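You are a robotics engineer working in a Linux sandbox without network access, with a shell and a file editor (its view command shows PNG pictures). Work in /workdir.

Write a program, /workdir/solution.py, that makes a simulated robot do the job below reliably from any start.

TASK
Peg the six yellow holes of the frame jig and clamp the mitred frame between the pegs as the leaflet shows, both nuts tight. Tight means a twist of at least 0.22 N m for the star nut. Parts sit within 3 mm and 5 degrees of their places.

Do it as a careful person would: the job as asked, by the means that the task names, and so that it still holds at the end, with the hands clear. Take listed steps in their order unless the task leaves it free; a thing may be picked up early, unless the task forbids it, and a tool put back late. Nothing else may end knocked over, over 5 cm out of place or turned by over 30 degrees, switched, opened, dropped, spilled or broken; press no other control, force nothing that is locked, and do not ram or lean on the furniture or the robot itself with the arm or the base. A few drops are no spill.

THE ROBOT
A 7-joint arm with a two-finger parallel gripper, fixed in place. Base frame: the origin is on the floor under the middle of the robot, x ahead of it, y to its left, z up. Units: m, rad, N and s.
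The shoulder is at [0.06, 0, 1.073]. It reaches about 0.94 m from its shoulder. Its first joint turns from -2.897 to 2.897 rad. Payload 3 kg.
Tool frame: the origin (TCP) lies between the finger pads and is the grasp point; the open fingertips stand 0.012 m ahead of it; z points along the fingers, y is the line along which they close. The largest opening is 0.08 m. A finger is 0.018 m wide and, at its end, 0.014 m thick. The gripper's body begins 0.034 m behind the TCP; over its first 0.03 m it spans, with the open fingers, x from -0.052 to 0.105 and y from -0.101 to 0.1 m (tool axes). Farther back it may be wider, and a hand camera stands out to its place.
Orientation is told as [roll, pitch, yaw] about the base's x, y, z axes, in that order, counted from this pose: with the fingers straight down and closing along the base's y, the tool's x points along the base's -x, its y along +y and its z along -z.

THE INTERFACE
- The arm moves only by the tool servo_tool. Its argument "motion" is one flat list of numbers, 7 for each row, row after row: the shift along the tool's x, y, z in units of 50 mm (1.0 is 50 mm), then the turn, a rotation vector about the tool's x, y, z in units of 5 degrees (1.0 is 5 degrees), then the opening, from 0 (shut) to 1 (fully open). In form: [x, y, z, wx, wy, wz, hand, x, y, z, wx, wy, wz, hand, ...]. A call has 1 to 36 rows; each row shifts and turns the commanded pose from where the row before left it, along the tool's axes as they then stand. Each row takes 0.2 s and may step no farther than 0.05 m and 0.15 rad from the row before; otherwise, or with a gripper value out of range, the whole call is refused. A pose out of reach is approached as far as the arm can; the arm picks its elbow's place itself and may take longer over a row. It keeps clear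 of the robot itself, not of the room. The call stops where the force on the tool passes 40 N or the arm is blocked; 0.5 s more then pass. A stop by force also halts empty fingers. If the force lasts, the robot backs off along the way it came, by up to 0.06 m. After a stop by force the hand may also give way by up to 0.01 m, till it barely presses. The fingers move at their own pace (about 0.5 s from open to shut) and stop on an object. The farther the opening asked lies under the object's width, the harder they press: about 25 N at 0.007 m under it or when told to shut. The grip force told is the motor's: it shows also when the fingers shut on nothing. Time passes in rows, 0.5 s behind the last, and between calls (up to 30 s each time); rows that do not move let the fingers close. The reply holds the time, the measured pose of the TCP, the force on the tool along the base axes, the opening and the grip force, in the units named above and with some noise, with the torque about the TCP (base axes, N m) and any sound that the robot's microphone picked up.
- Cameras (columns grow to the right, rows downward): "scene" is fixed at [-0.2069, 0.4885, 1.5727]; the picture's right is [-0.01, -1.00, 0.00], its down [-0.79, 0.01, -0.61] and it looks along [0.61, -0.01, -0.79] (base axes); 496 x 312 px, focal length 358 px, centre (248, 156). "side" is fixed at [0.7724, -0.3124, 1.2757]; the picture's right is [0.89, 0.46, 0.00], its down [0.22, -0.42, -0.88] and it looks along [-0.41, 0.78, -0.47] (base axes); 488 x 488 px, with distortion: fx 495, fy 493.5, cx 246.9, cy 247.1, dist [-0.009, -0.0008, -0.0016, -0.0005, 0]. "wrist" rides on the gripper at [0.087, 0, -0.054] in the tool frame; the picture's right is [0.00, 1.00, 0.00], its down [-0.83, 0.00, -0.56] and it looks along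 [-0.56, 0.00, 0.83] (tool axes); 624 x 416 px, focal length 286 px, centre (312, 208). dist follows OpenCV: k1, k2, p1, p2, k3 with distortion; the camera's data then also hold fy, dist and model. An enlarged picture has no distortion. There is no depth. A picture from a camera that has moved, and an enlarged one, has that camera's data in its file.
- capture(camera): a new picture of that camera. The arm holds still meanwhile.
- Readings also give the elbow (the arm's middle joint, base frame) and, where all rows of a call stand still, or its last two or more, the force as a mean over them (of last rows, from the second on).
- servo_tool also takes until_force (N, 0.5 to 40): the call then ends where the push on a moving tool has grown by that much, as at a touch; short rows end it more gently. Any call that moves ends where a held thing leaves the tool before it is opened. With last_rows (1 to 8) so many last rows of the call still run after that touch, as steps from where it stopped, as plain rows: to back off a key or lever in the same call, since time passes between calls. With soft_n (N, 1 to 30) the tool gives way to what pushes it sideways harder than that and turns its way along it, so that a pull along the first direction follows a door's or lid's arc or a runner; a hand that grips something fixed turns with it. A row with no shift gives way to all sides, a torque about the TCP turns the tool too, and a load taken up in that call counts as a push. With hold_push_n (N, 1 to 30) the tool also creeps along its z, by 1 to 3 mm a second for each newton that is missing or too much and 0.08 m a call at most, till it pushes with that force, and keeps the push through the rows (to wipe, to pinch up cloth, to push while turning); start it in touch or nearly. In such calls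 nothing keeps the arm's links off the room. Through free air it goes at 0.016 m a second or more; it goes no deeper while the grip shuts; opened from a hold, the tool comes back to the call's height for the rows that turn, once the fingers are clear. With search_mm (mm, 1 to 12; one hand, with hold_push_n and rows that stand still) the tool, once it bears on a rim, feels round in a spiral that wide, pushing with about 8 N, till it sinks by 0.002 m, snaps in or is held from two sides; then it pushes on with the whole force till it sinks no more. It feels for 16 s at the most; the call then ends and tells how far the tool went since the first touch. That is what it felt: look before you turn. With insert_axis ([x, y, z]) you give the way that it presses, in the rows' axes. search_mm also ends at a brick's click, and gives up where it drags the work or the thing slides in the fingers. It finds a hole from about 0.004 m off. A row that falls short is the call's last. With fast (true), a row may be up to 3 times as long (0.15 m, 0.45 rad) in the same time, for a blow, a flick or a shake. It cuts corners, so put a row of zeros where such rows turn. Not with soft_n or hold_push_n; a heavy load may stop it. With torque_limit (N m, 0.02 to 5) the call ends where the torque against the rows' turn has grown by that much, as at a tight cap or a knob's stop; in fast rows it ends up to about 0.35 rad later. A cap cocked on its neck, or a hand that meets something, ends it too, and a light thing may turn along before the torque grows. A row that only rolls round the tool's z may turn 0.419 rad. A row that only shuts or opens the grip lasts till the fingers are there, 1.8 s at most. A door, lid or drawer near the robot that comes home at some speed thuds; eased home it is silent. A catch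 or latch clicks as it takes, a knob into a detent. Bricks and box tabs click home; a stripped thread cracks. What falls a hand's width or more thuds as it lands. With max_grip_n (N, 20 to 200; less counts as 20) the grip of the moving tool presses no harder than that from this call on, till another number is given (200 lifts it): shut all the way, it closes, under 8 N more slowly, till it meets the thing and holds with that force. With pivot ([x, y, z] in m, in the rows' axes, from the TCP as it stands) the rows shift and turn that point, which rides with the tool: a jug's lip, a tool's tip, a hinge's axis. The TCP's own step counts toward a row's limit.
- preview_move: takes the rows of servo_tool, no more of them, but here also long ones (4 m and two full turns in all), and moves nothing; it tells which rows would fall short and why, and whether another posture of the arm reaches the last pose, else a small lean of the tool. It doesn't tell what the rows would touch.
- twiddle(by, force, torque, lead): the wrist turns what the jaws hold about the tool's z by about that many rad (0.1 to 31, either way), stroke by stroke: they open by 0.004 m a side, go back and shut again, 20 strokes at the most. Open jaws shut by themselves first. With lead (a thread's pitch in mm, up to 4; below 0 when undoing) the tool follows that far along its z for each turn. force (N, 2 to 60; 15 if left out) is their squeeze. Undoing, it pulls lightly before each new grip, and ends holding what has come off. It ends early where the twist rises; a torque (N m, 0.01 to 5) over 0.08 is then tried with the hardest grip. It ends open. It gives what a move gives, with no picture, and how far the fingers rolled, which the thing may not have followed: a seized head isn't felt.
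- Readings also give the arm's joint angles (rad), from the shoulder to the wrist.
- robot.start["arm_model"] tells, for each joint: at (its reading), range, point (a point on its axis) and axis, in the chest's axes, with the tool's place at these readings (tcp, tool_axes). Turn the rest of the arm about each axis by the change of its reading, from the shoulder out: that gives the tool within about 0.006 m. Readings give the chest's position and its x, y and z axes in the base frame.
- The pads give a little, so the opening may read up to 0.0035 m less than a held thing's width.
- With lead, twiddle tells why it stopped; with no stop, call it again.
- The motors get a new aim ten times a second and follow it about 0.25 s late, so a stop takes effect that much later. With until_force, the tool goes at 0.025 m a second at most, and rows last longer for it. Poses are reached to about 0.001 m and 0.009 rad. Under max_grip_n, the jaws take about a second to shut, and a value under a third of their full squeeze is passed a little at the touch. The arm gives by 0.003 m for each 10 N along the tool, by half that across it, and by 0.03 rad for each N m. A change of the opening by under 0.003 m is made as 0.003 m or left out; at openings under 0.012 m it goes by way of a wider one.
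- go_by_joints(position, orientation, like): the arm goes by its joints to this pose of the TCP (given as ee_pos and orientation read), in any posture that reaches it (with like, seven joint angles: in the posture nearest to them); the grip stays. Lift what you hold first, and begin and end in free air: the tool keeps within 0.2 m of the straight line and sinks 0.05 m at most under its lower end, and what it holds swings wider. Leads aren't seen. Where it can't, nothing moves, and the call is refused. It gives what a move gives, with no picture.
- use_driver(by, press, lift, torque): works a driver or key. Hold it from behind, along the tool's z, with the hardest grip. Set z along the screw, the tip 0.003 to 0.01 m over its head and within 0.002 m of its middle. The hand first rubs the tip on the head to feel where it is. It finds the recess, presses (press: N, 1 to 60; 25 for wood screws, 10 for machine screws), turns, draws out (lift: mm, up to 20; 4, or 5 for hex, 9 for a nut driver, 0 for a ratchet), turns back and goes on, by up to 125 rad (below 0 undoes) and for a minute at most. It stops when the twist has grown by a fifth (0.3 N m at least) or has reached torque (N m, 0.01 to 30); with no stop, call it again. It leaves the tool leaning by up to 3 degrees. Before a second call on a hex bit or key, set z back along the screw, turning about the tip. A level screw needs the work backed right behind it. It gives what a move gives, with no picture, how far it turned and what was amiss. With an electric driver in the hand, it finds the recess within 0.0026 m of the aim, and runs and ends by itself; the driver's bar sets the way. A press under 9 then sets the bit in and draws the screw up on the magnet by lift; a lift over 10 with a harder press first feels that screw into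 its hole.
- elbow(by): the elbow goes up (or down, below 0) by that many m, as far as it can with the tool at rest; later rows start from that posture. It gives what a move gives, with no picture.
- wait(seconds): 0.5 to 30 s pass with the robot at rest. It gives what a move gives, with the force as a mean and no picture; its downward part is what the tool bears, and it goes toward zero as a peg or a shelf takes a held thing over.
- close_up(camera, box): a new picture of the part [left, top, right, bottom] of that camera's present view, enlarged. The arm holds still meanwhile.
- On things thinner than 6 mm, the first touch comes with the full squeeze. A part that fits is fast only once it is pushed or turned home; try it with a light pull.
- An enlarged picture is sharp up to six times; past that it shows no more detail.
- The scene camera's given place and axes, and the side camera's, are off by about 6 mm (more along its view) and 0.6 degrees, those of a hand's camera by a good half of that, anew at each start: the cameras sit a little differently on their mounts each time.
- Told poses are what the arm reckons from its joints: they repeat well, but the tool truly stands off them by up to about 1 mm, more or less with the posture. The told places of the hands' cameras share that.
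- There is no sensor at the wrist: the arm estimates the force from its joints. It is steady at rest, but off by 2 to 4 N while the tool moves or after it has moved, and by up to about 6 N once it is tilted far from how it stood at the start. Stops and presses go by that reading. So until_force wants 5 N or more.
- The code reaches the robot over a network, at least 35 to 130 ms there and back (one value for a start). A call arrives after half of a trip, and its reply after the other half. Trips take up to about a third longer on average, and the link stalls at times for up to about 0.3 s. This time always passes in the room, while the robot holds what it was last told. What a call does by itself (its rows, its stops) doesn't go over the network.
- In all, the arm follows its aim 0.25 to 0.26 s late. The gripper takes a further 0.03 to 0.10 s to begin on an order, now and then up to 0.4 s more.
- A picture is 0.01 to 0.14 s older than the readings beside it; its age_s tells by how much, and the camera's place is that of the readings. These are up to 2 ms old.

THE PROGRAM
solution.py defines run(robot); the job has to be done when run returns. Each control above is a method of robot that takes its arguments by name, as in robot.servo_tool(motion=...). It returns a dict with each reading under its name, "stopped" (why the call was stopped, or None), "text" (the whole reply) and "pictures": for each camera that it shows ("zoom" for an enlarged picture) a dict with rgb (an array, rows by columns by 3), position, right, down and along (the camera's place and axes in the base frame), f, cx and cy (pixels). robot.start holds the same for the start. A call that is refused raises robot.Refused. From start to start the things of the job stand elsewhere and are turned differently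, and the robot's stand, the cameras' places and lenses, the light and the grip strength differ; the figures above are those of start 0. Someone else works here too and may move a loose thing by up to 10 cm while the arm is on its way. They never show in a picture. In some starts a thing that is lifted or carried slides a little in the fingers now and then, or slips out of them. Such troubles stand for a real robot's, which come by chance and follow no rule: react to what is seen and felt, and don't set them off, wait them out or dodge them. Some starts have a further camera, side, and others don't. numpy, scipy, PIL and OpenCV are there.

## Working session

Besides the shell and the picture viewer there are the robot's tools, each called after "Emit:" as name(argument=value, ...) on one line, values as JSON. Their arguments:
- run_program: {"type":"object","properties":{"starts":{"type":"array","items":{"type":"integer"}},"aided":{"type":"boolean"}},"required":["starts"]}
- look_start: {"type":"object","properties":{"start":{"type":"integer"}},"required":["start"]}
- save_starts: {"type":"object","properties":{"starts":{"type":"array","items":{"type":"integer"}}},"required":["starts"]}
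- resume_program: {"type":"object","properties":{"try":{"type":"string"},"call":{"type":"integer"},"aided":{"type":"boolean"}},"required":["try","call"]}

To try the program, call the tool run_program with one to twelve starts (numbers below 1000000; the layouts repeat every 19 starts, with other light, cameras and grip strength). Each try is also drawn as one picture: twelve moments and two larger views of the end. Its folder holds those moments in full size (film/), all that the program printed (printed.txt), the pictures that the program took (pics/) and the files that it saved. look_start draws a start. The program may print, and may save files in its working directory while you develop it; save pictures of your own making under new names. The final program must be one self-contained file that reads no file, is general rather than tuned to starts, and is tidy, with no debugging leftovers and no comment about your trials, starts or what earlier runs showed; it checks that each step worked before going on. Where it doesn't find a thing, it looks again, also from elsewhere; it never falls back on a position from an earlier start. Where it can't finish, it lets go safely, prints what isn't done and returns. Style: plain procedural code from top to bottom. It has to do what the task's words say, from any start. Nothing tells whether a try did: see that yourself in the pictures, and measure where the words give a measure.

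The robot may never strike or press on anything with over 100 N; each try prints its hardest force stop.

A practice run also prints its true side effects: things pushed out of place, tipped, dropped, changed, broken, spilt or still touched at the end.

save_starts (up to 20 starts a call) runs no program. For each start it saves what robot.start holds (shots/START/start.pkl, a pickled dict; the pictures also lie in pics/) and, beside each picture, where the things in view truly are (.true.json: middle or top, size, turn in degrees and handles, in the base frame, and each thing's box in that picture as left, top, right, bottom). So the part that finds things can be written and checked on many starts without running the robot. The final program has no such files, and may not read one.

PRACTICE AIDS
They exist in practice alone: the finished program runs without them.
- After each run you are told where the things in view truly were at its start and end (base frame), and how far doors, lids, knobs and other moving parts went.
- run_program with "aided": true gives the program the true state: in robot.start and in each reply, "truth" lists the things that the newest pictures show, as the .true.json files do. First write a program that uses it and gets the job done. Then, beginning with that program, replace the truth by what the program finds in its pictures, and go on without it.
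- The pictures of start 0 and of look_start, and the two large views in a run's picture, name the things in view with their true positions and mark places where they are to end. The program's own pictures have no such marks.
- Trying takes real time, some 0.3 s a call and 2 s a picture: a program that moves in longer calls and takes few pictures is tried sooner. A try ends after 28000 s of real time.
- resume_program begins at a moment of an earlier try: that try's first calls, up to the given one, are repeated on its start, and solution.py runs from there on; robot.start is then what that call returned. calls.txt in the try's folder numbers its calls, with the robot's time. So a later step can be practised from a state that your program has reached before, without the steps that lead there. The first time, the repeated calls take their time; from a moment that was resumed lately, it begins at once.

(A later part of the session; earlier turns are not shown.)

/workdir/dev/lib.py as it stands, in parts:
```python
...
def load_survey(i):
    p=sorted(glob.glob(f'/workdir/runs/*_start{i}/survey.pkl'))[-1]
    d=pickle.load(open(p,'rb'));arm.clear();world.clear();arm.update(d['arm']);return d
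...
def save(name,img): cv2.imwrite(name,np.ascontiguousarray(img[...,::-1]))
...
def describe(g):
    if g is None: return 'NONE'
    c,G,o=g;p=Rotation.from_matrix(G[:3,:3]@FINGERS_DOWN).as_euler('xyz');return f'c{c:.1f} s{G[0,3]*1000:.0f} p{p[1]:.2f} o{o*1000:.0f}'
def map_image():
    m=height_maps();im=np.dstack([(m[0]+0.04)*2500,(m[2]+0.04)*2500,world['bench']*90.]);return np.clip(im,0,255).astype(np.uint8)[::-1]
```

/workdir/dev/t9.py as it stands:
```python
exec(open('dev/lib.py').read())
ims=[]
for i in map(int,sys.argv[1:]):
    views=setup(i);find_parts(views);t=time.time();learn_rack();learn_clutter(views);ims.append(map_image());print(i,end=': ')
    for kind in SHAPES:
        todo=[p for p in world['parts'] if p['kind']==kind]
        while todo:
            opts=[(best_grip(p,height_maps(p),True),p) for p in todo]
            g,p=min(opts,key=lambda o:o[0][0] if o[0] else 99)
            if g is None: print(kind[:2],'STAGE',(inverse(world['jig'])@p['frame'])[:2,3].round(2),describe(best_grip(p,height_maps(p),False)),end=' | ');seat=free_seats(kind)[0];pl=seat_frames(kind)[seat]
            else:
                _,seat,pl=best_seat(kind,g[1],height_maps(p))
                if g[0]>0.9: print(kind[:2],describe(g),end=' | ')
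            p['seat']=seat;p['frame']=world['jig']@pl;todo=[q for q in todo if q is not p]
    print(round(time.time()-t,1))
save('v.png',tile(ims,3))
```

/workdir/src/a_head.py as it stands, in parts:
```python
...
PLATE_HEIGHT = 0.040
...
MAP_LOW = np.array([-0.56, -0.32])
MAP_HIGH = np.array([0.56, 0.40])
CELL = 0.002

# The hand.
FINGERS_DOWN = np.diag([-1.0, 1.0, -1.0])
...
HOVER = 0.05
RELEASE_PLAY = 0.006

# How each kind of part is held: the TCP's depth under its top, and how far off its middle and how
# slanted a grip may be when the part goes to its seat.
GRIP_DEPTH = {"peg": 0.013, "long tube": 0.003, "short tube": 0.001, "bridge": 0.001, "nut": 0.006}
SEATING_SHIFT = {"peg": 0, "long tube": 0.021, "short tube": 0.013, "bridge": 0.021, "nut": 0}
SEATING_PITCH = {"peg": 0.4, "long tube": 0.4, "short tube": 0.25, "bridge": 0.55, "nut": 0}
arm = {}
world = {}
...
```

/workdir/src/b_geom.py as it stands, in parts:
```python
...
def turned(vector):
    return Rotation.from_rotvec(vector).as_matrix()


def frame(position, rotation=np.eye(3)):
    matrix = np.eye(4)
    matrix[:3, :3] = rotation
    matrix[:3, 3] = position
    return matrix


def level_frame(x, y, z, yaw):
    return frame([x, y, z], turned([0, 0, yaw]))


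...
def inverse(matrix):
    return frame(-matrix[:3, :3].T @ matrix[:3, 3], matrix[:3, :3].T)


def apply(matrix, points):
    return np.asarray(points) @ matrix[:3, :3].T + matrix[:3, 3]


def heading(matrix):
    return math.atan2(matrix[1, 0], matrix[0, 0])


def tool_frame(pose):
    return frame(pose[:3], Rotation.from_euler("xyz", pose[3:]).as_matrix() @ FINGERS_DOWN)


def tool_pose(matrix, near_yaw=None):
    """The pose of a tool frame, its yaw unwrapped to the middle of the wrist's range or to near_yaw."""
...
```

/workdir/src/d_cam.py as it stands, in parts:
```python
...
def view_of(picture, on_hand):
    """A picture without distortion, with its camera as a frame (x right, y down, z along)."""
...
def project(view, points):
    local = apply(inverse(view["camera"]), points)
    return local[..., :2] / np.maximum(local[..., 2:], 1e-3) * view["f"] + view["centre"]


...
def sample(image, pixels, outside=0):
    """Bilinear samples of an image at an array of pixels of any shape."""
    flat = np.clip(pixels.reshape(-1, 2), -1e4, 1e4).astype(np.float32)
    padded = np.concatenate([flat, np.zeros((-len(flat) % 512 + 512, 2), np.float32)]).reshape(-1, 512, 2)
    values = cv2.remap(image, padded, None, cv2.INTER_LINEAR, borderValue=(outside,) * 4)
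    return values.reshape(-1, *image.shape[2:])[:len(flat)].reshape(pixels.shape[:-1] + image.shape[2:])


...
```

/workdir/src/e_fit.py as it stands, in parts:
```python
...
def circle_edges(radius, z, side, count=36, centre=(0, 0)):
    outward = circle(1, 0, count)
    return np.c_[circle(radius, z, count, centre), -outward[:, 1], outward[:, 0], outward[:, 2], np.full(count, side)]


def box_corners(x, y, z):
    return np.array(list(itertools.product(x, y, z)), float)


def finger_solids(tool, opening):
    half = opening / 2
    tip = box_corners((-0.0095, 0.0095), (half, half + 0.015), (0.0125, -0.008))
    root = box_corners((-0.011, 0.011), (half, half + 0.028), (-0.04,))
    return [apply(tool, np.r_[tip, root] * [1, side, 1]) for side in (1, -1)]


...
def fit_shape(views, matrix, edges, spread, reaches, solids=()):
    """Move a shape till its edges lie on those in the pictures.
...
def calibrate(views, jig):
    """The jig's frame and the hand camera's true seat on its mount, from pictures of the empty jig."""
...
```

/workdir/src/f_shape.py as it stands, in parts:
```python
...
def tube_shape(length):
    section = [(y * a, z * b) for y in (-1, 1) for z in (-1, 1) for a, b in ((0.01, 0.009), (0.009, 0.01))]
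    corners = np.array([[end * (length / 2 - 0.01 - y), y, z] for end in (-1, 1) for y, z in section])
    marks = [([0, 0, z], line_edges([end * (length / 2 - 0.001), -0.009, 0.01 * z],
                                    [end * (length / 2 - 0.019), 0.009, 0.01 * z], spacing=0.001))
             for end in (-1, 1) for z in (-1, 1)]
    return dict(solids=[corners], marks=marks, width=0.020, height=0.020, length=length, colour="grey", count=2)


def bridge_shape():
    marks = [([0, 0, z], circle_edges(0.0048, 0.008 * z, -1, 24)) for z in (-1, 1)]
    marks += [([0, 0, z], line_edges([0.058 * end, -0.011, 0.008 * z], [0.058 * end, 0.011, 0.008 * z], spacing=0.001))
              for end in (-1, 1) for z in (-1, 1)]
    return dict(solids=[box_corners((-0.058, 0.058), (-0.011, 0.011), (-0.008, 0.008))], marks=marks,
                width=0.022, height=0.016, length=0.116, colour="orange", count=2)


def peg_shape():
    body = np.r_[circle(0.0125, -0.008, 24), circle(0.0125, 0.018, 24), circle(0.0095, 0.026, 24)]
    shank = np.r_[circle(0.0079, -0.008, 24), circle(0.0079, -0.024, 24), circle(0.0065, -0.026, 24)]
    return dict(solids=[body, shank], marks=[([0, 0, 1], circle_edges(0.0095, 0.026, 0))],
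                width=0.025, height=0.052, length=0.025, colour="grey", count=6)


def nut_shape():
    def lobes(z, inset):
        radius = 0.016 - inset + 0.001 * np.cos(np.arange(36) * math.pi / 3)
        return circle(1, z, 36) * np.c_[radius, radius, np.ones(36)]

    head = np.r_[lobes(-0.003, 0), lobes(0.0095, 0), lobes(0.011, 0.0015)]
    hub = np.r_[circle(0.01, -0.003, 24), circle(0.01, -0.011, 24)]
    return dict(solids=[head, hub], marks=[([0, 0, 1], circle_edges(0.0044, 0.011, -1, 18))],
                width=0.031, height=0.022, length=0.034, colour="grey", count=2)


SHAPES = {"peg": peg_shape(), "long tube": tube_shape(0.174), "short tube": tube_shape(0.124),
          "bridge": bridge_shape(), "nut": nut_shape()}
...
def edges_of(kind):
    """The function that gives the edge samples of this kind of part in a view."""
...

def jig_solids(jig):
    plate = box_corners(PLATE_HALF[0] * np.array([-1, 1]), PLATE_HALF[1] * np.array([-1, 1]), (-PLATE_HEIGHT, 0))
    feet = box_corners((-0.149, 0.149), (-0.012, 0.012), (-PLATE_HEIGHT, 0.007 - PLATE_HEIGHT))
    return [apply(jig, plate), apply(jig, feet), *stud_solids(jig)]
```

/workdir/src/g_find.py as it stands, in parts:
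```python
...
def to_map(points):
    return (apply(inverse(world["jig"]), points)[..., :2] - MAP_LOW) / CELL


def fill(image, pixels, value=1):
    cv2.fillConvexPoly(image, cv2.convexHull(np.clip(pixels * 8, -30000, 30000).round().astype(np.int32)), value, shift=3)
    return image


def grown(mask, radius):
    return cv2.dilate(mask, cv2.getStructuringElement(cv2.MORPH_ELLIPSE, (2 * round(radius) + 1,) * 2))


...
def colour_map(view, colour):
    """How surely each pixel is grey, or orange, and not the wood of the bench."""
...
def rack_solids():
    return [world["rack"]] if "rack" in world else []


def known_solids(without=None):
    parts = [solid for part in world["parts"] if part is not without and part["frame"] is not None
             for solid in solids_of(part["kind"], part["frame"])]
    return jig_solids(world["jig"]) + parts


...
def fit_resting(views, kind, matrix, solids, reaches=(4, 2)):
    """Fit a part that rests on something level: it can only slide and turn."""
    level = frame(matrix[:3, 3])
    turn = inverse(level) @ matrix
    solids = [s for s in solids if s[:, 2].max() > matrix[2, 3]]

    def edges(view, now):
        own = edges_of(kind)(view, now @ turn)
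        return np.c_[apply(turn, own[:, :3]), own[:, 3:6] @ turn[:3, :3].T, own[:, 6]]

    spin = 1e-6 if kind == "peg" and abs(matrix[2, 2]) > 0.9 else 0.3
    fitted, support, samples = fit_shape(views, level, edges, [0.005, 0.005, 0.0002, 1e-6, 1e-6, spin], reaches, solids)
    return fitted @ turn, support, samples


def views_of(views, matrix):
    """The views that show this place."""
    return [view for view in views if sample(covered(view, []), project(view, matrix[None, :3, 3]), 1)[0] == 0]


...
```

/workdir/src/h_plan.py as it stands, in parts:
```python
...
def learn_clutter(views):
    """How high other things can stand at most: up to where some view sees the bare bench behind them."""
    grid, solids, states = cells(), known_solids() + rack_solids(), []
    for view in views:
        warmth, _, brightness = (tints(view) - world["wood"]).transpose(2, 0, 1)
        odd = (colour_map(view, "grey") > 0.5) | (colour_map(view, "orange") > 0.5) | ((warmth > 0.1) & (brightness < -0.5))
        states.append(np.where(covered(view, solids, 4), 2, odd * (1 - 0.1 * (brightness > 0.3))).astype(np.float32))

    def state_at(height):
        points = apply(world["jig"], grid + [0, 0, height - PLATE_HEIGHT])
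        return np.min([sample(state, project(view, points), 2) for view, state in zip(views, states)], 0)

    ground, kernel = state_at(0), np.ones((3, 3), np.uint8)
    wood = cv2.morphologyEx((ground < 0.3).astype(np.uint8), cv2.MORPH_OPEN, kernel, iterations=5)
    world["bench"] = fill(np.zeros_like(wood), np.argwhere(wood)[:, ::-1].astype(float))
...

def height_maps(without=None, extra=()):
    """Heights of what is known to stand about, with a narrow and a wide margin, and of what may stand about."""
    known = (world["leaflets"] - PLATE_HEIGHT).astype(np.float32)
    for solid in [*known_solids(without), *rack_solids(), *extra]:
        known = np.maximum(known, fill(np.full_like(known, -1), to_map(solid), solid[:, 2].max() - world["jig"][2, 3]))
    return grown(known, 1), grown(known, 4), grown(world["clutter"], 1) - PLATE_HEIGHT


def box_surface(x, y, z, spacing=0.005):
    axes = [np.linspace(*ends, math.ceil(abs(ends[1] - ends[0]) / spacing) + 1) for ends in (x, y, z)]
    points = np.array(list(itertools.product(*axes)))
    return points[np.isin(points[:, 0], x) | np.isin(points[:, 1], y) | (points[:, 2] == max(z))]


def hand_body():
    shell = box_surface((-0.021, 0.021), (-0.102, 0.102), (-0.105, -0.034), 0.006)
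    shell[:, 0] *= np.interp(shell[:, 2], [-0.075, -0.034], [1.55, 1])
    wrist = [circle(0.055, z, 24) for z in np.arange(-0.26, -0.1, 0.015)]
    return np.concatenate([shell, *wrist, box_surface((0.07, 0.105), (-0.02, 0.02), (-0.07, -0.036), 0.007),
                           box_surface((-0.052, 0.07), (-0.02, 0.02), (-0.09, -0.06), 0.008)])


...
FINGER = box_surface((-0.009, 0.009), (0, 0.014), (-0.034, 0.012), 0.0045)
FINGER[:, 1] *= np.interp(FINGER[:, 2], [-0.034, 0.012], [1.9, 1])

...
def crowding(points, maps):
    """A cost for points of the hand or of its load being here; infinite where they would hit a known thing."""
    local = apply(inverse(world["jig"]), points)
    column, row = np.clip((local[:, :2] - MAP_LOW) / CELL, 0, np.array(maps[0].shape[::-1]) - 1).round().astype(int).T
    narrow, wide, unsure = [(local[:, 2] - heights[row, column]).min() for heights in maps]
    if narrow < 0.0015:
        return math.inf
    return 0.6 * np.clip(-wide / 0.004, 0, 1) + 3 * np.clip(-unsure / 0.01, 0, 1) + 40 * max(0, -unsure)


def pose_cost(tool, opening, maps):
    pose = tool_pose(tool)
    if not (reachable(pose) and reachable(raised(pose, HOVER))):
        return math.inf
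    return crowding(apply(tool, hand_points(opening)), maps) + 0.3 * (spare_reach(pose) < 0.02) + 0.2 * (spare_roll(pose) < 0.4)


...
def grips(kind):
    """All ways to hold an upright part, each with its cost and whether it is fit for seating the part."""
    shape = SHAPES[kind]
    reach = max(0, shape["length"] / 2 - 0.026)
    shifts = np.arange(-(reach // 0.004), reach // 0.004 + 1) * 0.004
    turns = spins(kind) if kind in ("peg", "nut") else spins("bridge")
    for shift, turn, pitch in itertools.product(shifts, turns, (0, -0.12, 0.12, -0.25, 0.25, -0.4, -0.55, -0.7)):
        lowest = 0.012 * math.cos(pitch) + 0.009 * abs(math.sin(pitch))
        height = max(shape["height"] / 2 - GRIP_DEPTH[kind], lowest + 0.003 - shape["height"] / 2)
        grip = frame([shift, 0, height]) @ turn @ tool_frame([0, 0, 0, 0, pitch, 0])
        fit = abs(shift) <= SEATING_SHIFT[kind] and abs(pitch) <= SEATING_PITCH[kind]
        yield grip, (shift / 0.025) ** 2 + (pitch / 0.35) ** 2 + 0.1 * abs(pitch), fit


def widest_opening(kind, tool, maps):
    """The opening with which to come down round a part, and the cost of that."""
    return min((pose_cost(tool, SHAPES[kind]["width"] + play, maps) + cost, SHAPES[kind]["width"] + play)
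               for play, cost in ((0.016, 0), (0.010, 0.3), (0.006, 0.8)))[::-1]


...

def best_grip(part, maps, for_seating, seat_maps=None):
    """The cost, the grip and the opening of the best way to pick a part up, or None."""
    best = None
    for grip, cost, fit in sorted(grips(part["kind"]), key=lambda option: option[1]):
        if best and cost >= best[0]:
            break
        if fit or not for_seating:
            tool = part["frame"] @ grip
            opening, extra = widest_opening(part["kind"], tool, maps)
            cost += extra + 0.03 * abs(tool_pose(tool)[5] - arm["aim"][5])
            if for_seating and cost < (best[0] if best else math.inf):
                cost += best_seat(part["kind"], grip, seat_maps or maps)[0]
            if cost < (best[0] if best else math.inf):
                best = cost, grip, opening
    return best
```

View /workdir/v.png

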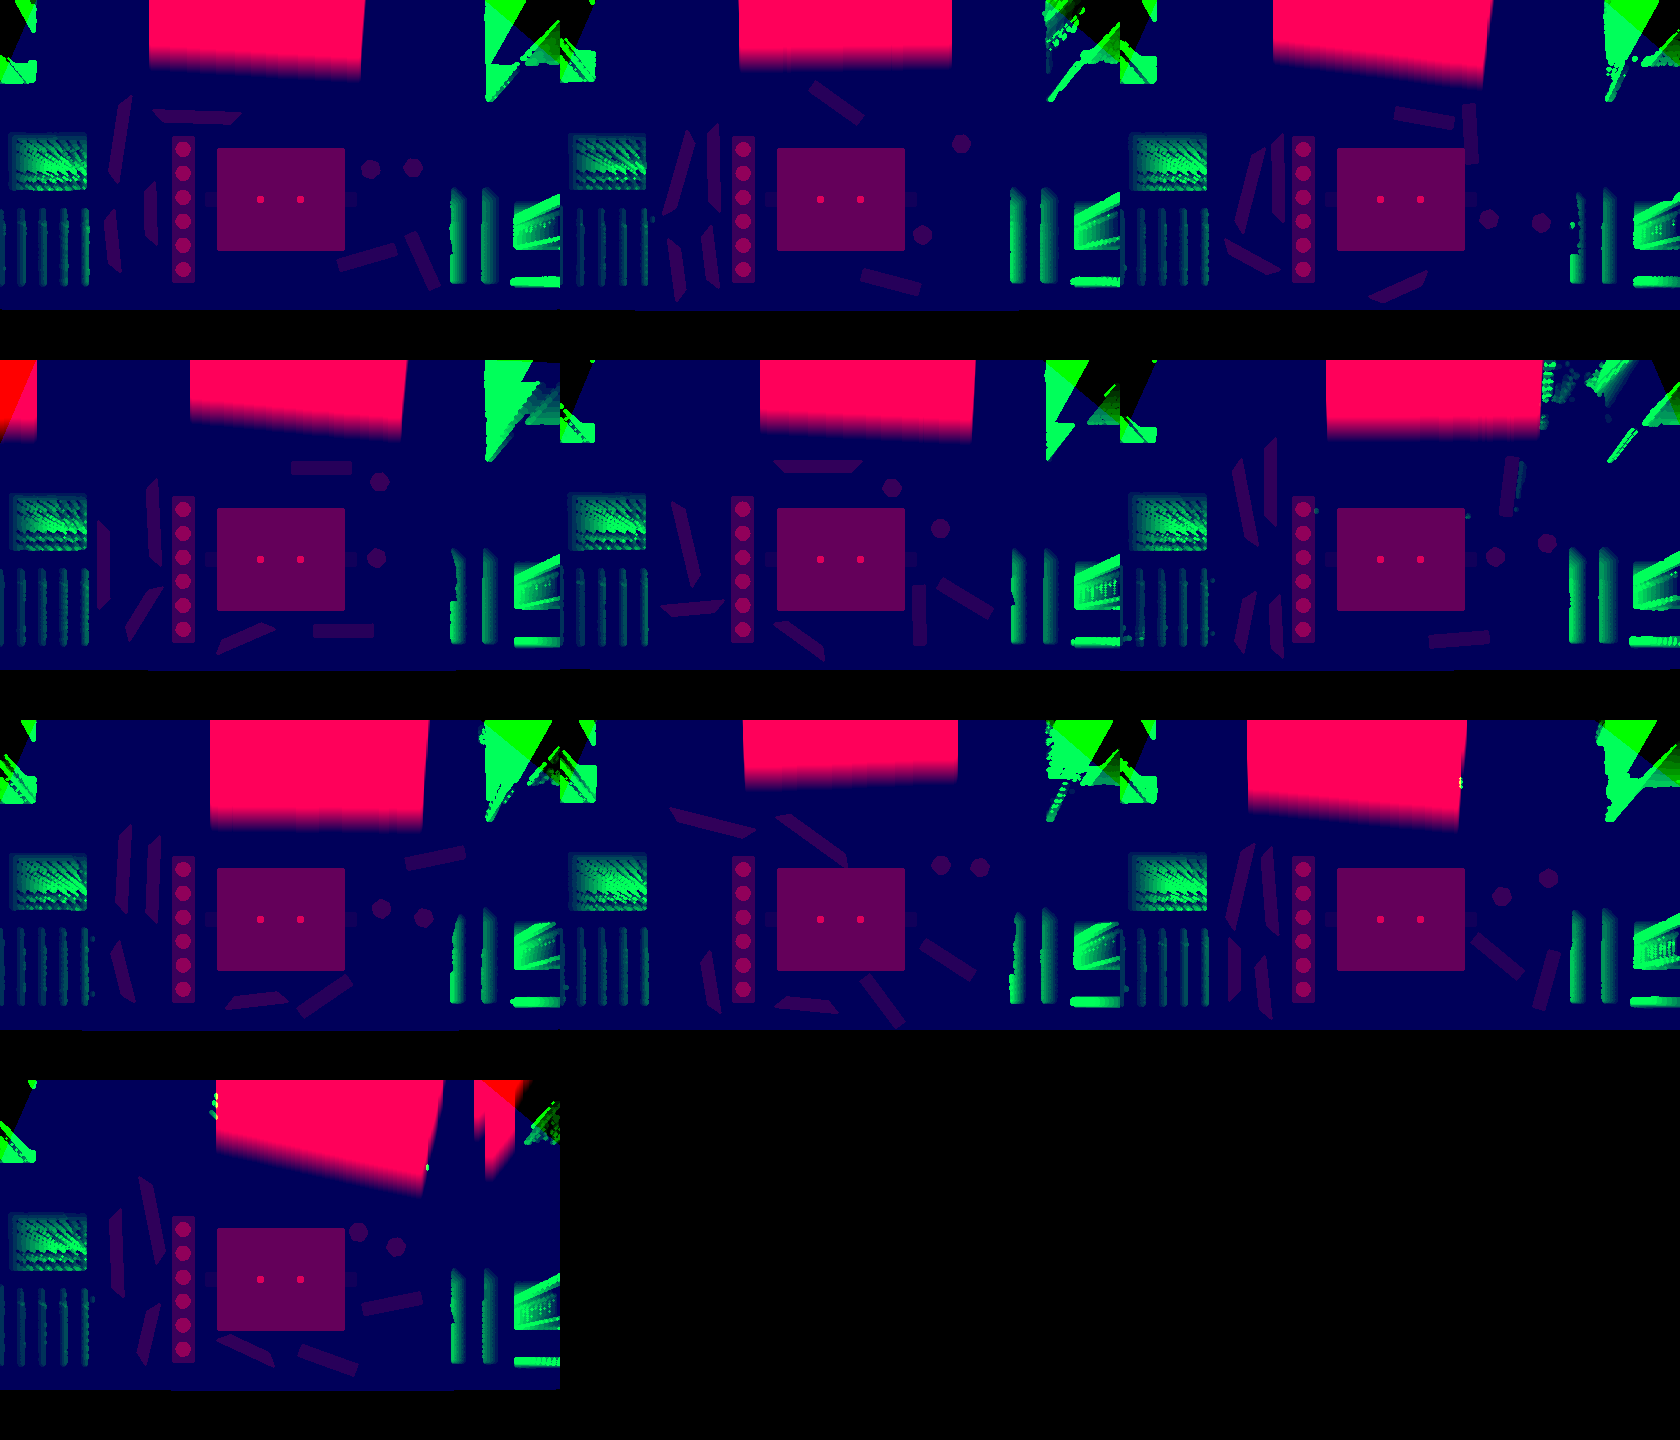

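```bash
cd /workdir; cat > dev/t10.py <<'EOF'
exec(open('dev/lib.py').read())
d=load_survey(0);J,M=calibrate(d['views'],d['jig']);arm['mount']=M
q=pickle.load(open('runs/007_start0/tube2d.pkl','rb'));arm['pose']=tool_pose(frame(q['p'],q['R']));arm['opening']=q['opening']
v=view_of(q['pic'],True);print(q['opening'])
Y,Z=np.meshgrid(np.arange(-0.045,0.045,0.000125),np.arange(-0.04,0.02,0.000125))
im=sample((255*(v['rgb']/255)**0.7).astype(np.uint8),project(v,apply(v['tool'],np.dstack([Y*0+0.0095,Y,Z]))))
for y in range(-40,41,10): cv2.line(im,((y+45)*8,0),((y+45)*8,480),(0,255,0),1)
for z in range(-40,21,10): cv2.line(im,(0,(z+40)*8),(720,(z+40)*8),(0,255,0),1)
ims=[im]
for n in('tube2s','tube3s'):
    ims.append(cv2.resize(pickle.load(open(f'runs/007_start0/{n}.pkl','rb'))['pic']['rgb'],(480,480)))
save('v.png',np.hstack(ims))
EOF
python dev/t10.py; grep -n -i "tube3\|tube2" runs/007_start0/printed.txt | head -5; sed -n 1,60p runs/007_start0/printed.txt | cut -c1-200 | grep -v "^$" | head -50
```

```text
0.0195
over t 98.3 [0.3203, 0.7625, 0.8695]  err [-0.7 -0.5 -0.5] [-0.32 -0.02  0.13] F [2.5, 0.3, -0.1] T [0.02, 0.42, 0.28] o 0.0437 0.0 q [1.2, 1.0, 0.1, 1.2, -0.4, 0.8, 0.8]  []
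at t 102.0 [0.3204, 0.7635, 0.7586]  err [-0.6  0.5 -0.4] [-0.16  0.03 -0.17] F [2.2, 0.0, 0.0] T [-0.1, 0.31, 0.04] o 0.0437 0.0 q [1.2, 1.2, 0.1, 1.1, -0.4, 0.7, 0.9]  []
shut t 103.0 [0.3205, 0.7633, 0.7586]  err [-0.5  0.3 -0.4] [-0.16  0.03 -0.05] F [2.4, 0.3, -0.3] T [0.0, 0.3, 0.11] o 0.0197 24.9 q [1.2, 1.2, 0.1, 1.1, -0.4, 0.7, 0.9]  ['mean force: [2.32, -0.11, 
up t 104.5 [0.3202, 0.7623, 0.8687]  err [-0.8 -0.7 -1.3] [-0.28  0.01 -0.2 ] F [1.7, -0.8, -3.2] T [0.2, 0.2, 0.05] o 0.0197 24.8 q [1.2, 1.0, 0.1, 1.2, -0.4, 0.8, 0.8]  []
hover t 108.7 [0.4993, 0.4858, 0.8378]  err [-0.8  0.1 -0.2] [ 0.09  0.24 -0.23] F [1.5, 0.9, -3.1] T [-0.05, 0.04, 0.09] o 0.0197 24.9 q [0.1, 0.8, 0.8, 1.8, -0.4, 0.8, -1.4]  []
mid t 110.2 [0.4995, 0.4861, 0.8217]  err [-0.6  0.4 -0.3] [ 0.01  0.32 -0.31] F [1.9, -0.3, -2.2] T [-0.08, 0.24, 0.18] o 0.0197 24.9 q [0.1, 0.9, 0.8, 1.8, -0.4, 0.7, -1.4]  []
in t 112.5 [0.5006, 0.4859, 0.7985]  err [0.5 0.2 0. ] [ 0.    0.16 -0.34] F [1.9, 0.7, 0.2] T [-0.19, 0.32, 0.13] o 0.0197 24.8 q [0.1, 0.9, 0.7, 1.8, -0.4, 0.7, -1.4] stopped in row 6: the force on 
over t 118.1 [0.2585, 0.6131, 0.8697]  err [-0.5  0.1 -0.3] [ 0.12  0.12 -0.22] F [2.3, -0.1, 0.0] T [-0.15, 0.42, -0.04] o 0.0439 0.0 q [0.9, 0.6, 0.4, 1.8, -0.3, 0.8, 0.6]  []
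at t 121.7 [0.2591, 0.6134, 0.759]  err [0.1 0.4 0. ] [ 0.08  0.08 -0.11] F [1.0, 0.6, -0.1] T [-0.18, 0.25, 0.05] o 0.0439 0.0 q [1.0, 0.8, 0.3, 1.8, -0.4, 0.6, 0.7]  []
shut t 122.7 [0.2591, 0.6133, 0.7589]  err [ 0.1  0.3 -0.1] [ 0.08  0.08 -0.11] F [0.9, 0.3, -0.1] T [-0.19, 0.27, 0.02] o 0.0195 25.0 q [1.0, 0.8, 0.3, 1.8, -0.4, 0.6, 0.7]  ['mean force: [1.1, 0.38,
up t 124.2 [0.2594, 0.6127, 0.8699]  err [ 0.4 -0.3 -0.1] [ 0.08  0.08 -0.11] F [0.4, 0.7, -2.5] T [-0.1, 0.04, 0.06] o 0.0195 24.9 q [0.9, 0.6, 0.4, 1.8, -0.3, 0.8, 0.6]  []
hover t 130.6 [0.4088, 0.5034, 0.8379]  err [-0.1  0.  -0.1] [ 0.08 -0.08 -0.18] F [0.4, -0.8, -2.1] T [-0.05, 0.15, 0.03] o 0.0195 25.1 q [0.2, 0.8, 0.8, 1.9, -0.8, 0.8, -2.5]  []
mid t 132.1 [0.4092, 0.503, 0.8219]  err [ 0.3 -0.4 -0.1] [ 0.    0.   -0.24] F [1.4, 0.4, -2.5] T [-0.1, -0.04, 0.06] o 0.0195 24.9 q [0.2, 0.8, 0.8, 1.9, -0.8, 0.8, -2.5]  []
in t 133.9 [0.4089, 0.5036, 0.8102]  err [-0.   0.2  0. ] [ 0.08  0.08 -0.24] F [-0.1, 0.4, 0.7] T [-0.04, 0.15, 0.05] o 0.0197 25.1 q [0.2, 0.8, 0.8, 1.9, -0.8, 0.8, -2.4] stopped in row 5: the force
search t 139.7 [0.4089, 0.5056, 0.7984]  err [ -0.    2.2 -11.8] [ 2.29 -4.35 -0.53] F [-0.3, -0.4, 2.4] T [-0.06, 0.16, -0.15] o 0.0197 24.7 q [0.2, 0.8, 0.7, 2.0, -0.9, 0.7, -2.3] stopped in row 3: 
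over t 147.1 [0.1612, 0.6276, 0.856]  err [ -3.8  -0.4 -14. ] [ 2.33 -4.21 -0.76] F [0.2, 0.6, -0.6] T [0.0, 0.13, -0.05] o 0.0437 0.1 q [1.1, 0.6, 0.4, 1.9, -0.4, 0.7, 0.8]  []
at t 150.8 [0.1681, 0.6327, 0.7541]  err [3.1 4.7 0. ] [ 2.5  -4.1  -0.36] F [-1.1, -1.1, 0.0] T [-0.09, -0.08, 0.06] o 0.0437 0.0 q [1.1, 0.8, 0.3, 1.8, -0.5, 0.5, 0.9] stopped in row 3: the force on
shut t 152.3 [0.1688, 0.6318, 0.7538]  err [ 3.8  3.8 -0.3] [ 2.34 -4.12 -0.36] F [-0.5, -0.2, -0.6] T [-0.31, 0.0, 0.0] o 0.0197 25.1 q [1.1, 0.8, 0.3, 1.8, -0.5, 0.5, 0.9]  ['mean force: [-0.54, -0.
up t 153.8 [0.1605, 0.6272, 0.8691]  err [-4.5 -0.8 -0.9] [ 2.34 -4.12 -0.36] F [1.4, 1.1, -2.4] T [-0.38, 0.2, -0.14] o 0.0197 25.3 q [1.1, 0.5, 0.4, 1.9, -0.4, 0.7, 0.8]  []
hover t 157.6 [0.5127, 0.3914, 0.8541]  err [-5.  -3.  16.1] [ 2.41 -4.39 -0.62] F [1.9, 1.0, -0.8] T [-0.15, 0.27, -0.01] o 0.0197 25.3 q [0.5, 0.5, 0.2, 2.1, -0.3, 0.5, 0.1]  []
mid t 159.2 [0.5137, 0.3921, 0.8383]  err [-4.  -2.3 16.3] [ 2.41 -4.39 -0.62] F [-0.1, 0.5, -0.2] T [-0.04, 0.13, -0.03] o 0.0197 24.9 q [0.5, 0.5, 0.2, 2.1, -0.3, 0.5, 0.1]  []
in t 161.1 [0.5161, 0.3932, 0.8137]  err [-1.6 -1.2 17.7] [ 2.33 -4.31 -0.62] F [2.9, 0.5, 2.3] T [-0.25, 0.35, 0.14] o 0.0197 25.0 q [0.5, 0.6, 0.2, 2.1, -0.3, 0.5, 0.1]  []
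search t 164.2 [0.5175, 0.3923, 0.8073]  err [-0.2 -2.1 11.3] [ 2.51 -2.43 -1.88] F [1.6, 0.2, 0.5] T [-0.1, 0.34, 0.01] o 0.0197 24.8 q [0.5, 0.6, 0.2, 2.1, -0.3, 0.5, 0.1] stopped in row 3: it sank 
over t 170.0 [0.4965, 0.2414, 0.872]  err [-7.5 -2.6 -8. ] [ 2.86 -2.84 -1.77] F [0.3, 0.6, 0.2] T [-0.04, 0.18, -0.03] o 0.0439 0.1 q [-0.2, 0.2, 0.6, 2.4, -0.3, 0.5, -1.9]  []
at t 173.8 [0.5016, 0.2466, 0.7546]  err [-2.4  2.6  0. ] [ 2.63 -2.44 -1.95] F [1.1, 0.0, 0.8] T [-0.15, -0.07, 0.15] o 0.0439 0.0 q [0.1, 0.6, 0.3, 2.3, -0.6, 0.3, -1.6] stopped in row 3: the force 
shut t 175.3 [0.5015, 0.2466, 0.7547]  err [-2.5  2.6  0.1] [ 2.57 -2.54 -1.95] F [0.9, 0.1, 0.0] T [-0.13, -0.08, 0.11] o 0.0218 25.1 q [0.1, 0.6, 0.3, 2.3, -0.6, 0.3, -1.6]  ['mean force: [1.06, 0.1
up t 177.1 [0.4956, 0.241, 0.8792]  err [-8.4 -3.  -0.8] [ 2.58 -2.41 -1.95] F [0.9, 1.5, -1.5] T [-0.1, 0.12, -0.08] o 0.0218 25.0 q [-0.2, 0.2, 0.7, 2.4, -0.3, 0.5, -1.9]  []
hover t 181.6 [0.4355, 0.4785, 0.8603]  err [0.4 1.3 8.3] [ 2.63 -2.72 -1.76] F [0.6, -0.1, -2.3] T [-0.05, 0.22, -0.09] o 0.0218 24.8 q [0.6, 0.5, 0.3, 2.0, -0.3, 0.6, 0.4]  []
in t 184.0 [0.4367, 0.4792, 0.8194]  err [1.6 2.  7.4] [ 2.51 -2.59 -1.76] F [-1.1, -2.7, -1.7] T [0.07, 0.13, 0.13] o 0.0218 25.3 q [0.6, 0.6, 0.3, 2.0, -0.3, 0.5, 0.4]  []
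over t 188.6 [0.5657, 0.1553, 0.8794]  err [-11.3  -5.7  -0.6] [ 2.61 -2.58 -1.55] F [1.1, -0.8, -1.3] T [0.13, 0.26, -0.06] o 0.0439 0.1 q [-0.1, 0.3, 0.3, 2.3, -0.1, 0.5, -0.8]  []
at t 192.3 [0.5717, 0.1616, 0.7543]  err [-5.3  0.6 -0.7] [ 2.53 -2.62 -1.72] F [2.0, 1.7, -0.2] T [-0.12, 0.27, 0.19] o 0.0439 0.0 q [0.1, 0.6, 0.2, 2.3, -0.3, 0.3, -0.7]  []
shut t 193.3 [0.5717, 0.1615, 0.7547]  err [-5.3  0.5 -0.3] [ 2.53 -2.62 -1.72] F [2.1, 1.5, 0.2] T [-0.14, 0.34, 0.17] o 0.0218 24.7 q [0.1, 0.6, 0.2, 2.3, -0.3, 0.3, -0.7]  ['mean force: [2.02, 1.52
up t 195.0 [0.5662, 0.1553, 0.8786]  err [-10.8  -5.7  -1.4] [ 2.42 -2.58 -1.72] F [0.5, 1.0, -0.7] T [-0.08, 0.32, 0.06] o 0.0218 25.0 q [-0.1, 0.3, 0.4, 2.3, -0.1, 0.5, -0.8]  []
hover t 197.9 [0.4904, 0.4196, 0.8599]  err [-1.2 -1.   7.9] [ 2.8  -2.71 -1.59] F [0.8, -0.9, -0.3] T [-0.15, 0.22, 0.04] o 0.0218 25.0 q [0.4, 0.5, 0.3, 2.1, -0.3, 0.6, 0.2]  []
in t 200.3 [0.4904, 0.4199, 0.8191]  err [-1.2 -0.7  7.1] [ 2.51 -2.44 -2.05] F [-4.4, -3.5, -0.7] T [-0.17, -0.02, 0.07] o 0.0218 24.5 q [0.5, 0.6, 0.3, 2.1, -0.3, 0.5, 0.2]  []
over t 204.5 [0.6289, 0.3568, 0.891]  err [-4.1 -7.2 11. ] [ 2.65 -2.56 -1.9 ] F [0.7, 0.4, -1.1] T [-0.19, 0.12, 0.17] o 0.0559 0.0 q [0.3, 0.6, 0.2, 1.8, -0.2, 0.8, 0.2]  []
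at t 208.1 [0.6334, 0.3623, 0.7686]  err [ 0.4 -1.7 10.6] [ 2.62 -2.76 -1.84] F [0.4, 0.3, -0.7] T [0.08, 0.1, 0.04] o 0.0559 0.0 q [0.4, 0.8, 0.2, 1.7, -0.2, 0.6, 0.3]  []
shut t 209.6 [0.6336, 0.3621, 0.7692]  err [ 0.6 -1.9 11.2] [ 2.62 -2.76 -1.84] F [0.0, -0.5, -1.2] T [0.12, 0.15, 0.01] o 0.0325 24.8 q [0.4, 0.8, 0.2, 1.7, -0.2, 0.6, 0.3]  ['mean force: [0.02, -0.4
up t 211.3 [0.6278, 0.3565, 0.8902]  err [-5.2 -7.5 10.2] [ 2.47 -2.71 -1.84] F [1.3, 0.3, -2.2] T [-0.02, 0.3, 0.02] o 0.0325 25.0 q [0.3, 0.6, 0.2, 1.8, -0.2, 0.7, 0.2]  []
hover t 214.0 [0.4353, 0.4781, 0.8623]  err [0.2 0.9 7.3] [ 2.72 -2.63 -1.65] F [1.4, 0.1, 0.0] T [-0.15, 0.24, -0.16] o 0.0325 24.8 q [0.6, 0.5, 0.3, 2.0, -0.3, 0.6, 0.3]  []
in t 215.9 [0.4348, 0.4774, 0.8527]  err [-0.3  0.2  0. ] [ 2.72 -2.55 -1.7 ] F [0.0, 0.0, 0.9] T [0.02, 0.08, 0.14] o 0.0325 25.2 q [0.6, 0.5, 0.3, 2.0, -0.3, 0.6, 0.3] stopped in row 5: the force on
tw t 279.4 [0.4344, 0.477, 0.8508]  err [-0.7 -0.2 -1.9] [   4.26    2.29 -133.15] F [0.3, 0.1, -0.4] T [-0.22, 0.06, -0.14] o 0.0498 0.0 q [1.5, 0.6, -0.6, 2.0, 0.6, 0.6, 2.1]  ['mean force: [0.75, 0
tw t 339.2 [0.4343, 0.4766, 0.8481]  err [-0.8 -0.6 -4.6] [   4.48    1.72 -123.58] F [1.6, -0.7, 0.1] T [-0.2, 0.31, 0.05] o 0.0487 0.1 q [1.3, 0.5, -0.3, 2.1, 0.3, 0.6, 2.1]  ['mean force: [1.23, -0
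tw t 374.1 [0.4344, 0.4769, 0.8469]  err [-0.7 -0.3 -5.8] [ 3.06 -2.87 10.03] F [1.1, -1.5, -1.3] T [0.1, 0.35, -0.05] o 0.0487 0.0 q [0.7, 0.5, 0.2, 2.1, -0.1, 0.5, 0.0] the twist at the wrist rose t
tw t 385.7 [0.4344, 0.477, 0.8469]  err [-0.7 -0.2 -5.8] [ 3.06 -2.86  6.99] F [1.1, -0.6, 0.0] T [0.08, 0.14, -0.06] o 0.0489 0.1 q [0.8, 0.5, 0.1, 2.1, -0.1, 0.5, 0.1] the twist at the wrist rose to
```

View /workdir/v.png

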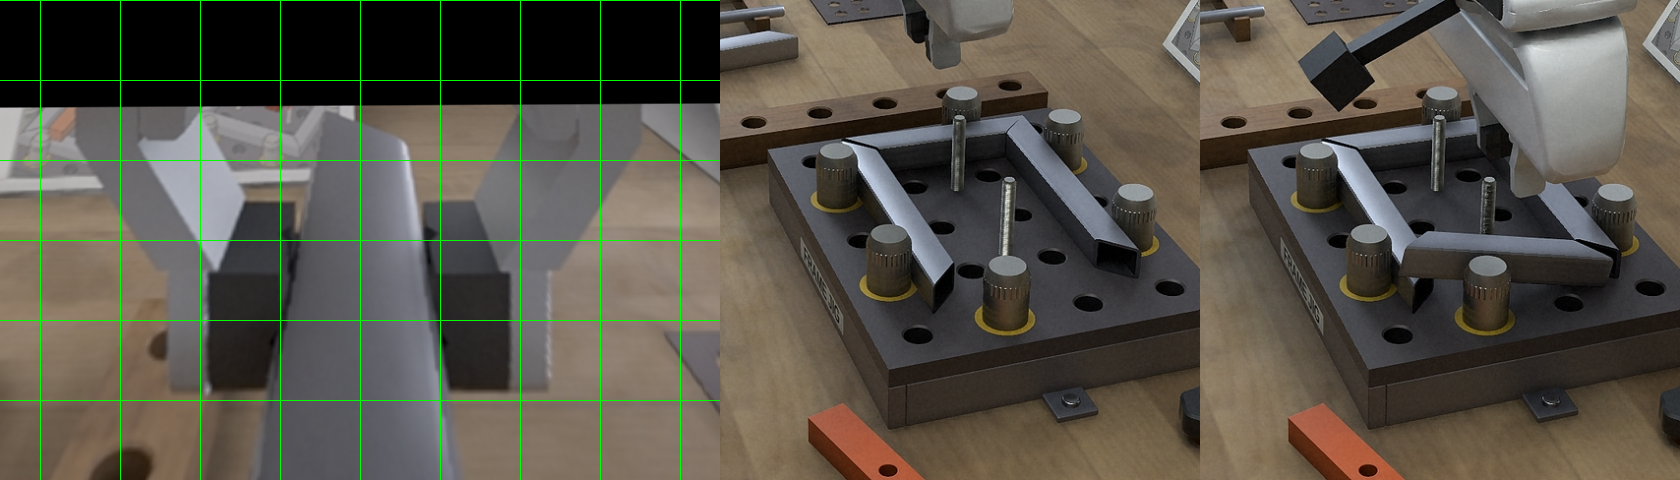

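```bash
cd /workdir; df -h . | tail -1; python - <<'EOF'
import re
s=open('src/e_fit.py').read()
s=s.replace('''def finger_solids(''','''def box_surface(x, y, z, spacing=0.005):
    """Points on a box's sides and on its face of highest z."""
    axes = [np.linspace(*ends, math.ceil((ends[1] - ends[0]) / spacing) + 1) for ends in (x, y, z)]
    points = np.array(list(itertools.product(*axes)))
    return points[np.isin(points[:, 0], x) | np.isin(points[:, 1], y) | (points[:, 2] == z[1])]


def finger_solids(''')
s=s.replace('''    tip = box_corners((-0.0095, 0.0095), (half, half + 0.015), (0.0125, -0.008))
    root = box_corners((-0.011, 0.011), (half, half + 0.028), (-0.04,))''','''    tip = box_corners((-0.0095, 0.0095), (half, half + 0.016), (0.01,))
    root = box_corners((-0.011, 0.011), (half, half + 0.028), (-0.022, -0.04))''')
open('src/e_fit.py','w').write(s)

s=open('src/f_shape.py').read()
s=s.replace('''    return dict(solids=[corners], marks=marks, width=0.020, height=0.020, length=length, colour="grey", count=2)''','''    points = box_surface((-length / 2, length / 2), (-0.01, 0.01), (-0.01, 0.01))
    points[:, 0] *= 1 - (0.02 + 2 * points[:, 1]) / length
    return dict(solids=[corners], marks=marks, points=points, width=0.020, height=0.020, length=length,
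                colour="grey", count=2)''')
s=s.replace('''    return dict(solids=[box_corners((-0.058, 0.058), (-0.011, 0.011), (-0.008, 0.008))], marks=marks,
''','''    extent = (-0.058, 0.058), (-0.011, 0.011), (-0.008, 0.008)
    return dict(solids=[box_corners(*extent)], marks=marks, points=box_surface(*extent),
''')
s=s.replace('''circle_edges(0.0095, 0.026, 0))],''','''circle_edges(0.0095, 0.026, 0))], points=np.r_[body, shank],''')
s=s.replace('''circle_edges(0.0044, 0.011, -1, 18))],''','''circle_edges(0.0044, 0.011, -1, 18))], points=np.r_[head, hub],''')
s=s.replace('''def jig_solids(jig):''','''def fit_part(views, kind, matrix, about, spread, reaches, solids=()):
    """Fit a part that may move from its frame by this spread along and round the axes of the frame about."""
    own = inverse(about) @ matrix

    def edges(view, now):
        samples = edges_of(kind)(view, now @ own)
        return np.c_[apply(own, samples[:, :3]), samples[:, 3:6] @ own[:3, :3].T, samples[:, 6]]

    fitted, support, samples = fit_shape(views, about, edges, spread, reaches, solids)
    return fitted @ own, support, samples


def jig_solids(jig):''')
open('src/f_shape.py','w').write(s)

s=open('src/g_find.py').read()
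a=s.index('    level = frame(matrix[:3, 3])');b=s.index('def views_of')
s=s[:a]+'''    spin = 1e-6 if kind == "peg" and abs(matrix[2, 2]) > 0.9 else 0.3
    return fit_part(views, kind, matrix, frame(matrix[:3, 3]), [0.005, 0.005, 0.0002, 1e-6, 1e-6, spin], reaches,
                    [solid for solid in solids if solid[:, 2].max() > matrix[2, 3]])


'''+s[b:]
open('src/g_find.py','w').write(s)

s=open('src/h_plan.py').read()
a=s.index('def height_maps');b=s.index('def hand_body')
s=s[:a]+'''def height_maps(without=None):
    """Fine maps of what stands about: known things with a narrow and a wide margin, the clutter's foot and its top."""
    size = tuple(np.round((MAP_HIGH - MAP_LOW) / FINE_CELL).astype(int))
    known, clutter = [cv2.warpAffine(world[name].astype(np.float32), np.eye(2, 3) * CELL / FINE_CELL, size) - PLATE_HEIGHT
                      for name in ("leaflets", "clutter")]
    solids = np.full_like(known, -PLATE_HEIGHT)
    for solid in sorted([*known_solids(without), *rack_solids()], key=lambda solid: solid[:, 2].max()):
        fill(solids, to_map(solid) * CELL / FINE_CELL, solid[:, 2].max() - world["jig"][2, 3])
    known, clutter = np.maximum(known, solids), grown(clutter, 2)
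    return dict(narrow=grown(known, 1), wide=grown(known, 6), foot=np.minimum(clutter, 0.02 - PLATE_HEIGHT), top=clutter)


def map_values(image, points):
    limit = np.array(image.shape[::-1]) - 1
    column, row = np.clip(to_map(points) * CELL / FINE_CELL, 0, limit).round().astype(int).T
    return image[row, column]


def gaps(points, maps):
    """How high the lowest of these points is over each of the maps."""
    return {name: (points[:, 2] - world["jig"][2, 3] - map_values(heights, points)).min() for name, heights in maps.items()}


def free_ground(maps):
    """For each fine cell, how far the bare bench reaches round it."""
    bench = cv2.resize(world["bench"], maps["narrow"].shape[::-1], interpolation=cv2.INTER_NEAREST)
    bare = (bench > 0) & (np.maximum(maps["narrow"], maps["foot"]) < 0.002 - PLATE_HEIGHT)
    return cv2.distanceTransform(bare.astype(np.uint8), cv2.DIST_L2, 5) * FINE_CELL


'''+s[b:]
s=s.replace('''FINGER[:, 1] *= np.interp(FINGER[:, 2], [-0.034, 0.012], [1.9, 1])''','''FINGER[:, :2] *= np.c_[np.interp(FINGER[:, 2], [-0.022, -0.005], [1.17, 1]), np.interp(FINGER[:, 2], [-0.022, -0.005], [1.85, 1])]''')
a=s.index('    local = apply(inverse(world["jig"]), points)\n    column');b=s.index('def pose_cost')
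s=s[:a]+'''    gap = gaps(points, maps)
    if gap["narrow"] < 0.0015:
        return math.inf
    return 0.7 * (gap["wide"] < 0) + 3 * (gap["foot"] < 0) + 0.3 * (gap["top"] < 0) + 8 * max(0, -gap["top"])


'''+s[b:]
s=s.replace("((0.016, 0), (0.010, 0.3), (0.006, 0.8))","((0.016, 0), (0.010, 0.3), (0.005, 0.9))")
s=s.replace('''        odd = (colour_map(view, "grey") > 0.5) | (colour_map(view, "orange") > 0.5) | ((warmth > 0.1) & (brightness < -0.5))
''','''        dark_wood = cv2.morphologyEx(((warmth > 0.1) & (brightness < -0.5)).astype(np.uint8), cv2.MORPH_OPEN, np.ones((11, 11)))
        odd = (colour_map(view, "grey") > 0.5) | (dark_wood > 0)
''')
s=s.replace("def best_grip(part, maps, for_seating, seat_maps=None):","def best_grip(part, maps, for_seating):").replace("seat_maps or maps","maps")
s+='''

def resting_spots(kind, rest, maps, near):
    """Frames on the bare bench for a part, the roomy ones first and of these the nearest."""
    ground, options = free_ground(maps), []
    for x, y, yaw in itertools.product(np.arange(-0.4, 0.41, 0.025), np.arange(-0.2, 0.21, 0.025), np.arange(8) * math.pi / 4):
        matrix = world["jig"] @ level_frame(x, y, 0, yaw) @ rest
        if map_values(ground, matrix[None, :3, 3])[0] > 0.02:
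            room = map_values(ground, apply(matrix, SHAPES[kind]["points"])).min()
            if room > 0.01:
                options.append((np.linalg.norm(matrix[:2, 3] - near[:2]) - 12 * min(room, 0.035), matrix))
    return [matrix for _, matrix in sorted(options, key=lambda option: option[0])]


def best_drag(part, maps):
    """The tool's first and last frame for sliding a long part by its top to where it can be gripped, or None."""
    kind, ground = part["kind"], free_ground(maps)
    body = apply(part["frame"], SHAPES[kind]["points"])
    top = frame([*part["frame"][:2, 3], body[:, 2].max()], turned([0, 0, heading(part["frame"])]))
    least_room, options = min(0.003, map_values(ground, body).min()), []
    for angle in np.arange(16) * math.pi / 8:
        way = top[:3, :3] @ [math.cos(angle), math.sin(angle), 0]
        for length in np.arange(0.01, 0.31, 0.01):
            room = map_values(ground, body + length * way).min()
            if room < least_room:
                break
            if room > 0.006 and round(length * 100) % 2 == 0:
                options.append((length * (1 + abs(math.sin(angle))) - 4 * min(room, 0.025), length * way))
    presses = [top @ frame([0, 0, 0.012 * math.cos(pitch) + 0.009 * abs(math.sin(pitch))])
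               @ tool_frame([0, 0, 0, 0, pitch, yaw]) @ frame([0.009 * np.sign(-pitch), 0, 0])
               for pitch in (0, -0.2, -0.4, -0.6) for yaw in (math.pi / 2, -math.pi / 2)]
    presses = [tool for tool in presses if pose_cost(tool, DRAG_OPENING, maps) < math.inf]
    for for_seating in (True, False):
        for _, shift in sorted(options, key=lambda option: option[0]):
            for tool in presses:
                if all(pose_cost(frame(shift * share) @ tool, DRAG_OPENING, maps) < 3 for share in np.linspace(1, 0, 16)):
                    then = best_grip(dict(part, frame=frame(shift) @ part["frame"]), maps, for_seating)
                    if then and then[0] < 2.5:
                        return tool, frame(shift) @ tool
                    break
    return None
'''
open('src/h_plan.py','w').write(s)
s=open('src/a_head.py').read()
s=s.replace("CELL = 0.002\n","CELL = 0.002\nFINE_CELL = 0.001\n").replace('"short tube": 0.013,','"short tube": 0.025,').replace("RELEASE_PLAY = 0.006\n","RELEASE_PLAY = 0.006\nDRAG_OPENING = 0.03\n")
open('src/a_head.py','w').write(s)
s=open('dev/lib.py').read()
s=s.replace("m=height_maps();im=np.dstack([(m[0]+0.04)*2500,(m[2]+0.04)*2500,world['bench']*90.])","m=height_maps();im=np.dstack([(m['narrow'][::2,::2]+0.04)*2500,(m['top'][::2,::2]+0.04)*2500,world['bench']*90.])")
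open('dev/lib.py','w').write(s)
s=open('dev/t9.py').read()
s=s.replace("describe(best_grip(p,height_maps(p),False)),end","describe(best_grip(p,height_maps(p),False)),'drag',dd(p),end").replace("ims=[]","""ims=[]
def dd(p):
    t=time.time();r=best_drag(p,height_maps(p))
    return r and ((world['jig'][:3,:3].T@(r[1]-r[0])[:3,3])[:2].round(2).tolist(),round(tool_pose(r[0])[4],1).item(),round(time.time()-t,1))""").replace("if g[0]>0.9","if g[0]>1.3")
open('dev/t9.py','w').write(s)
EOF
python dev/t9.py 0 1 2 3 4 5 6 7 8 9
```

```text
/dev/vda        252G  1.8G   80G   3% /
0: sh c1.3 s20 p0.12 o36 | 5.9
1: 5.8
2: lo STAGE [-0.24  0.04] NONE drag ([-0.01, 0.02], 0.0, 0.1) | sh c1.9 s20 p0.25 o36 | br STAGE [0.05 0.16] NONE drag None | 7.4
3: sh STAGE [-0.07 -0.15] c0.1 s-8 p0.00 o36 drag ([-0.02, -0.01], 0.0, 0.4) | br STAGE [0.08 0.18] NONE drag None | nu STAGE [0.2  0.16] c0.2 s0 p-0.12 o47 drag ([-0.02, -0.0], 0.0, 0.1) | 6.3
4: lo STAGE [-0.04  0.19] NONE drag None | 6.9
5: lo c1.4 s0 p-0.25 o36 | lo STAGE [-0.26  0.16] c1.3 s-16 p-0.25 o36 drag None | sh c1.6 s20 p0.12 o36 | br c1.4 s0 p-0.40 o38 | 6.2
6: sh STAGE [-0.05 -0.16] NONE drag ([-0.05, -0.03], 0.0, 7.0) | 14.4
7: sh STAGE [-0.07 -0.17] c1.9 s-20 p0.25 o36 drag ([0.02, -0.0], 0.0, 0.3) | 6.2
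8: 6.0
9: sh STAGE [-0.07 -0.14] NONE drag ([0.01, -0.02], 0.0, 0.4) | 6.6
```

```bash
cd /workdir; python - <<'EOF'
s=open('src/h_plan.py').read()
s=s.replace("(0, -0.12, 0.12, -0.25, 0.25, -0.4, -0.55, -0.7)","(0, -0.12, 0.12, -0.25, 0.25, -0.4, 0.4, 0.55, 0.7)")
s=s.replace('''
               @ tool_frame([0, 0, 0, 0, pitch, yaw]) @ frame([0.009 * np.sign(-pitch), 0, 0])
               for pitch in (0, -0.2, -0.4, -0.6) for''','''
               @ tool_frame([0, 0, 0, 0, pitch, yaw]) for pitch in (0, 0.3, -0.2, 0.5) for''')
open('src/h_plan.py','w').write(s)
EOF
python dev/t9.py  2 3 4 5 6 9
```

```text
2: lo STAGE [-0.24  0.04] NONE drag ([-0.01, 0.02], 0.0, 0.1) | sh c1.9 s20 p0.25 o36 | br STAGE [0.05 0.16] NONE drag None | 15.0
3: sh STAGE [-0.07 -0.15] c0.1 s-8 p0.00 o36 drag ([-0.02, -0.01], 0.0, 0.5) | br STAGE [0.08 0.18] NONE drag ([0.02, -0.04], 0.3, 4.5) | nu STAGE [0.2  0.16] c0.2 s0 p-0.12 o47 drag ([-0.02, -0.0], 0.0, 0.1) | 12.3
4: lo STAGE [-0.04  0.19] NONE drag ([0.03, -0.03], 0.3, 9.7) | 18.2
5: lo c1.4 s0 p-0.25 o36 | lo STAGE [-0.26  0.16] c1.3 s-16 p-0.25 o36 drag None | sh c1.6 s20 p0.12 o36 | br c1.4 s0 p-0.40 o38 | 7.3
6: sh STAGE [-0.05 -0.16] c4.1 s-36 p0.40 o36 drag ([-0.05, -0.03], 0.0, 8.1) | 16.1
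9: sh STAGE [-0.07 -0.14] NONE drag ([0.01, -0.02], 0.0, 0.4) | 7.9
```

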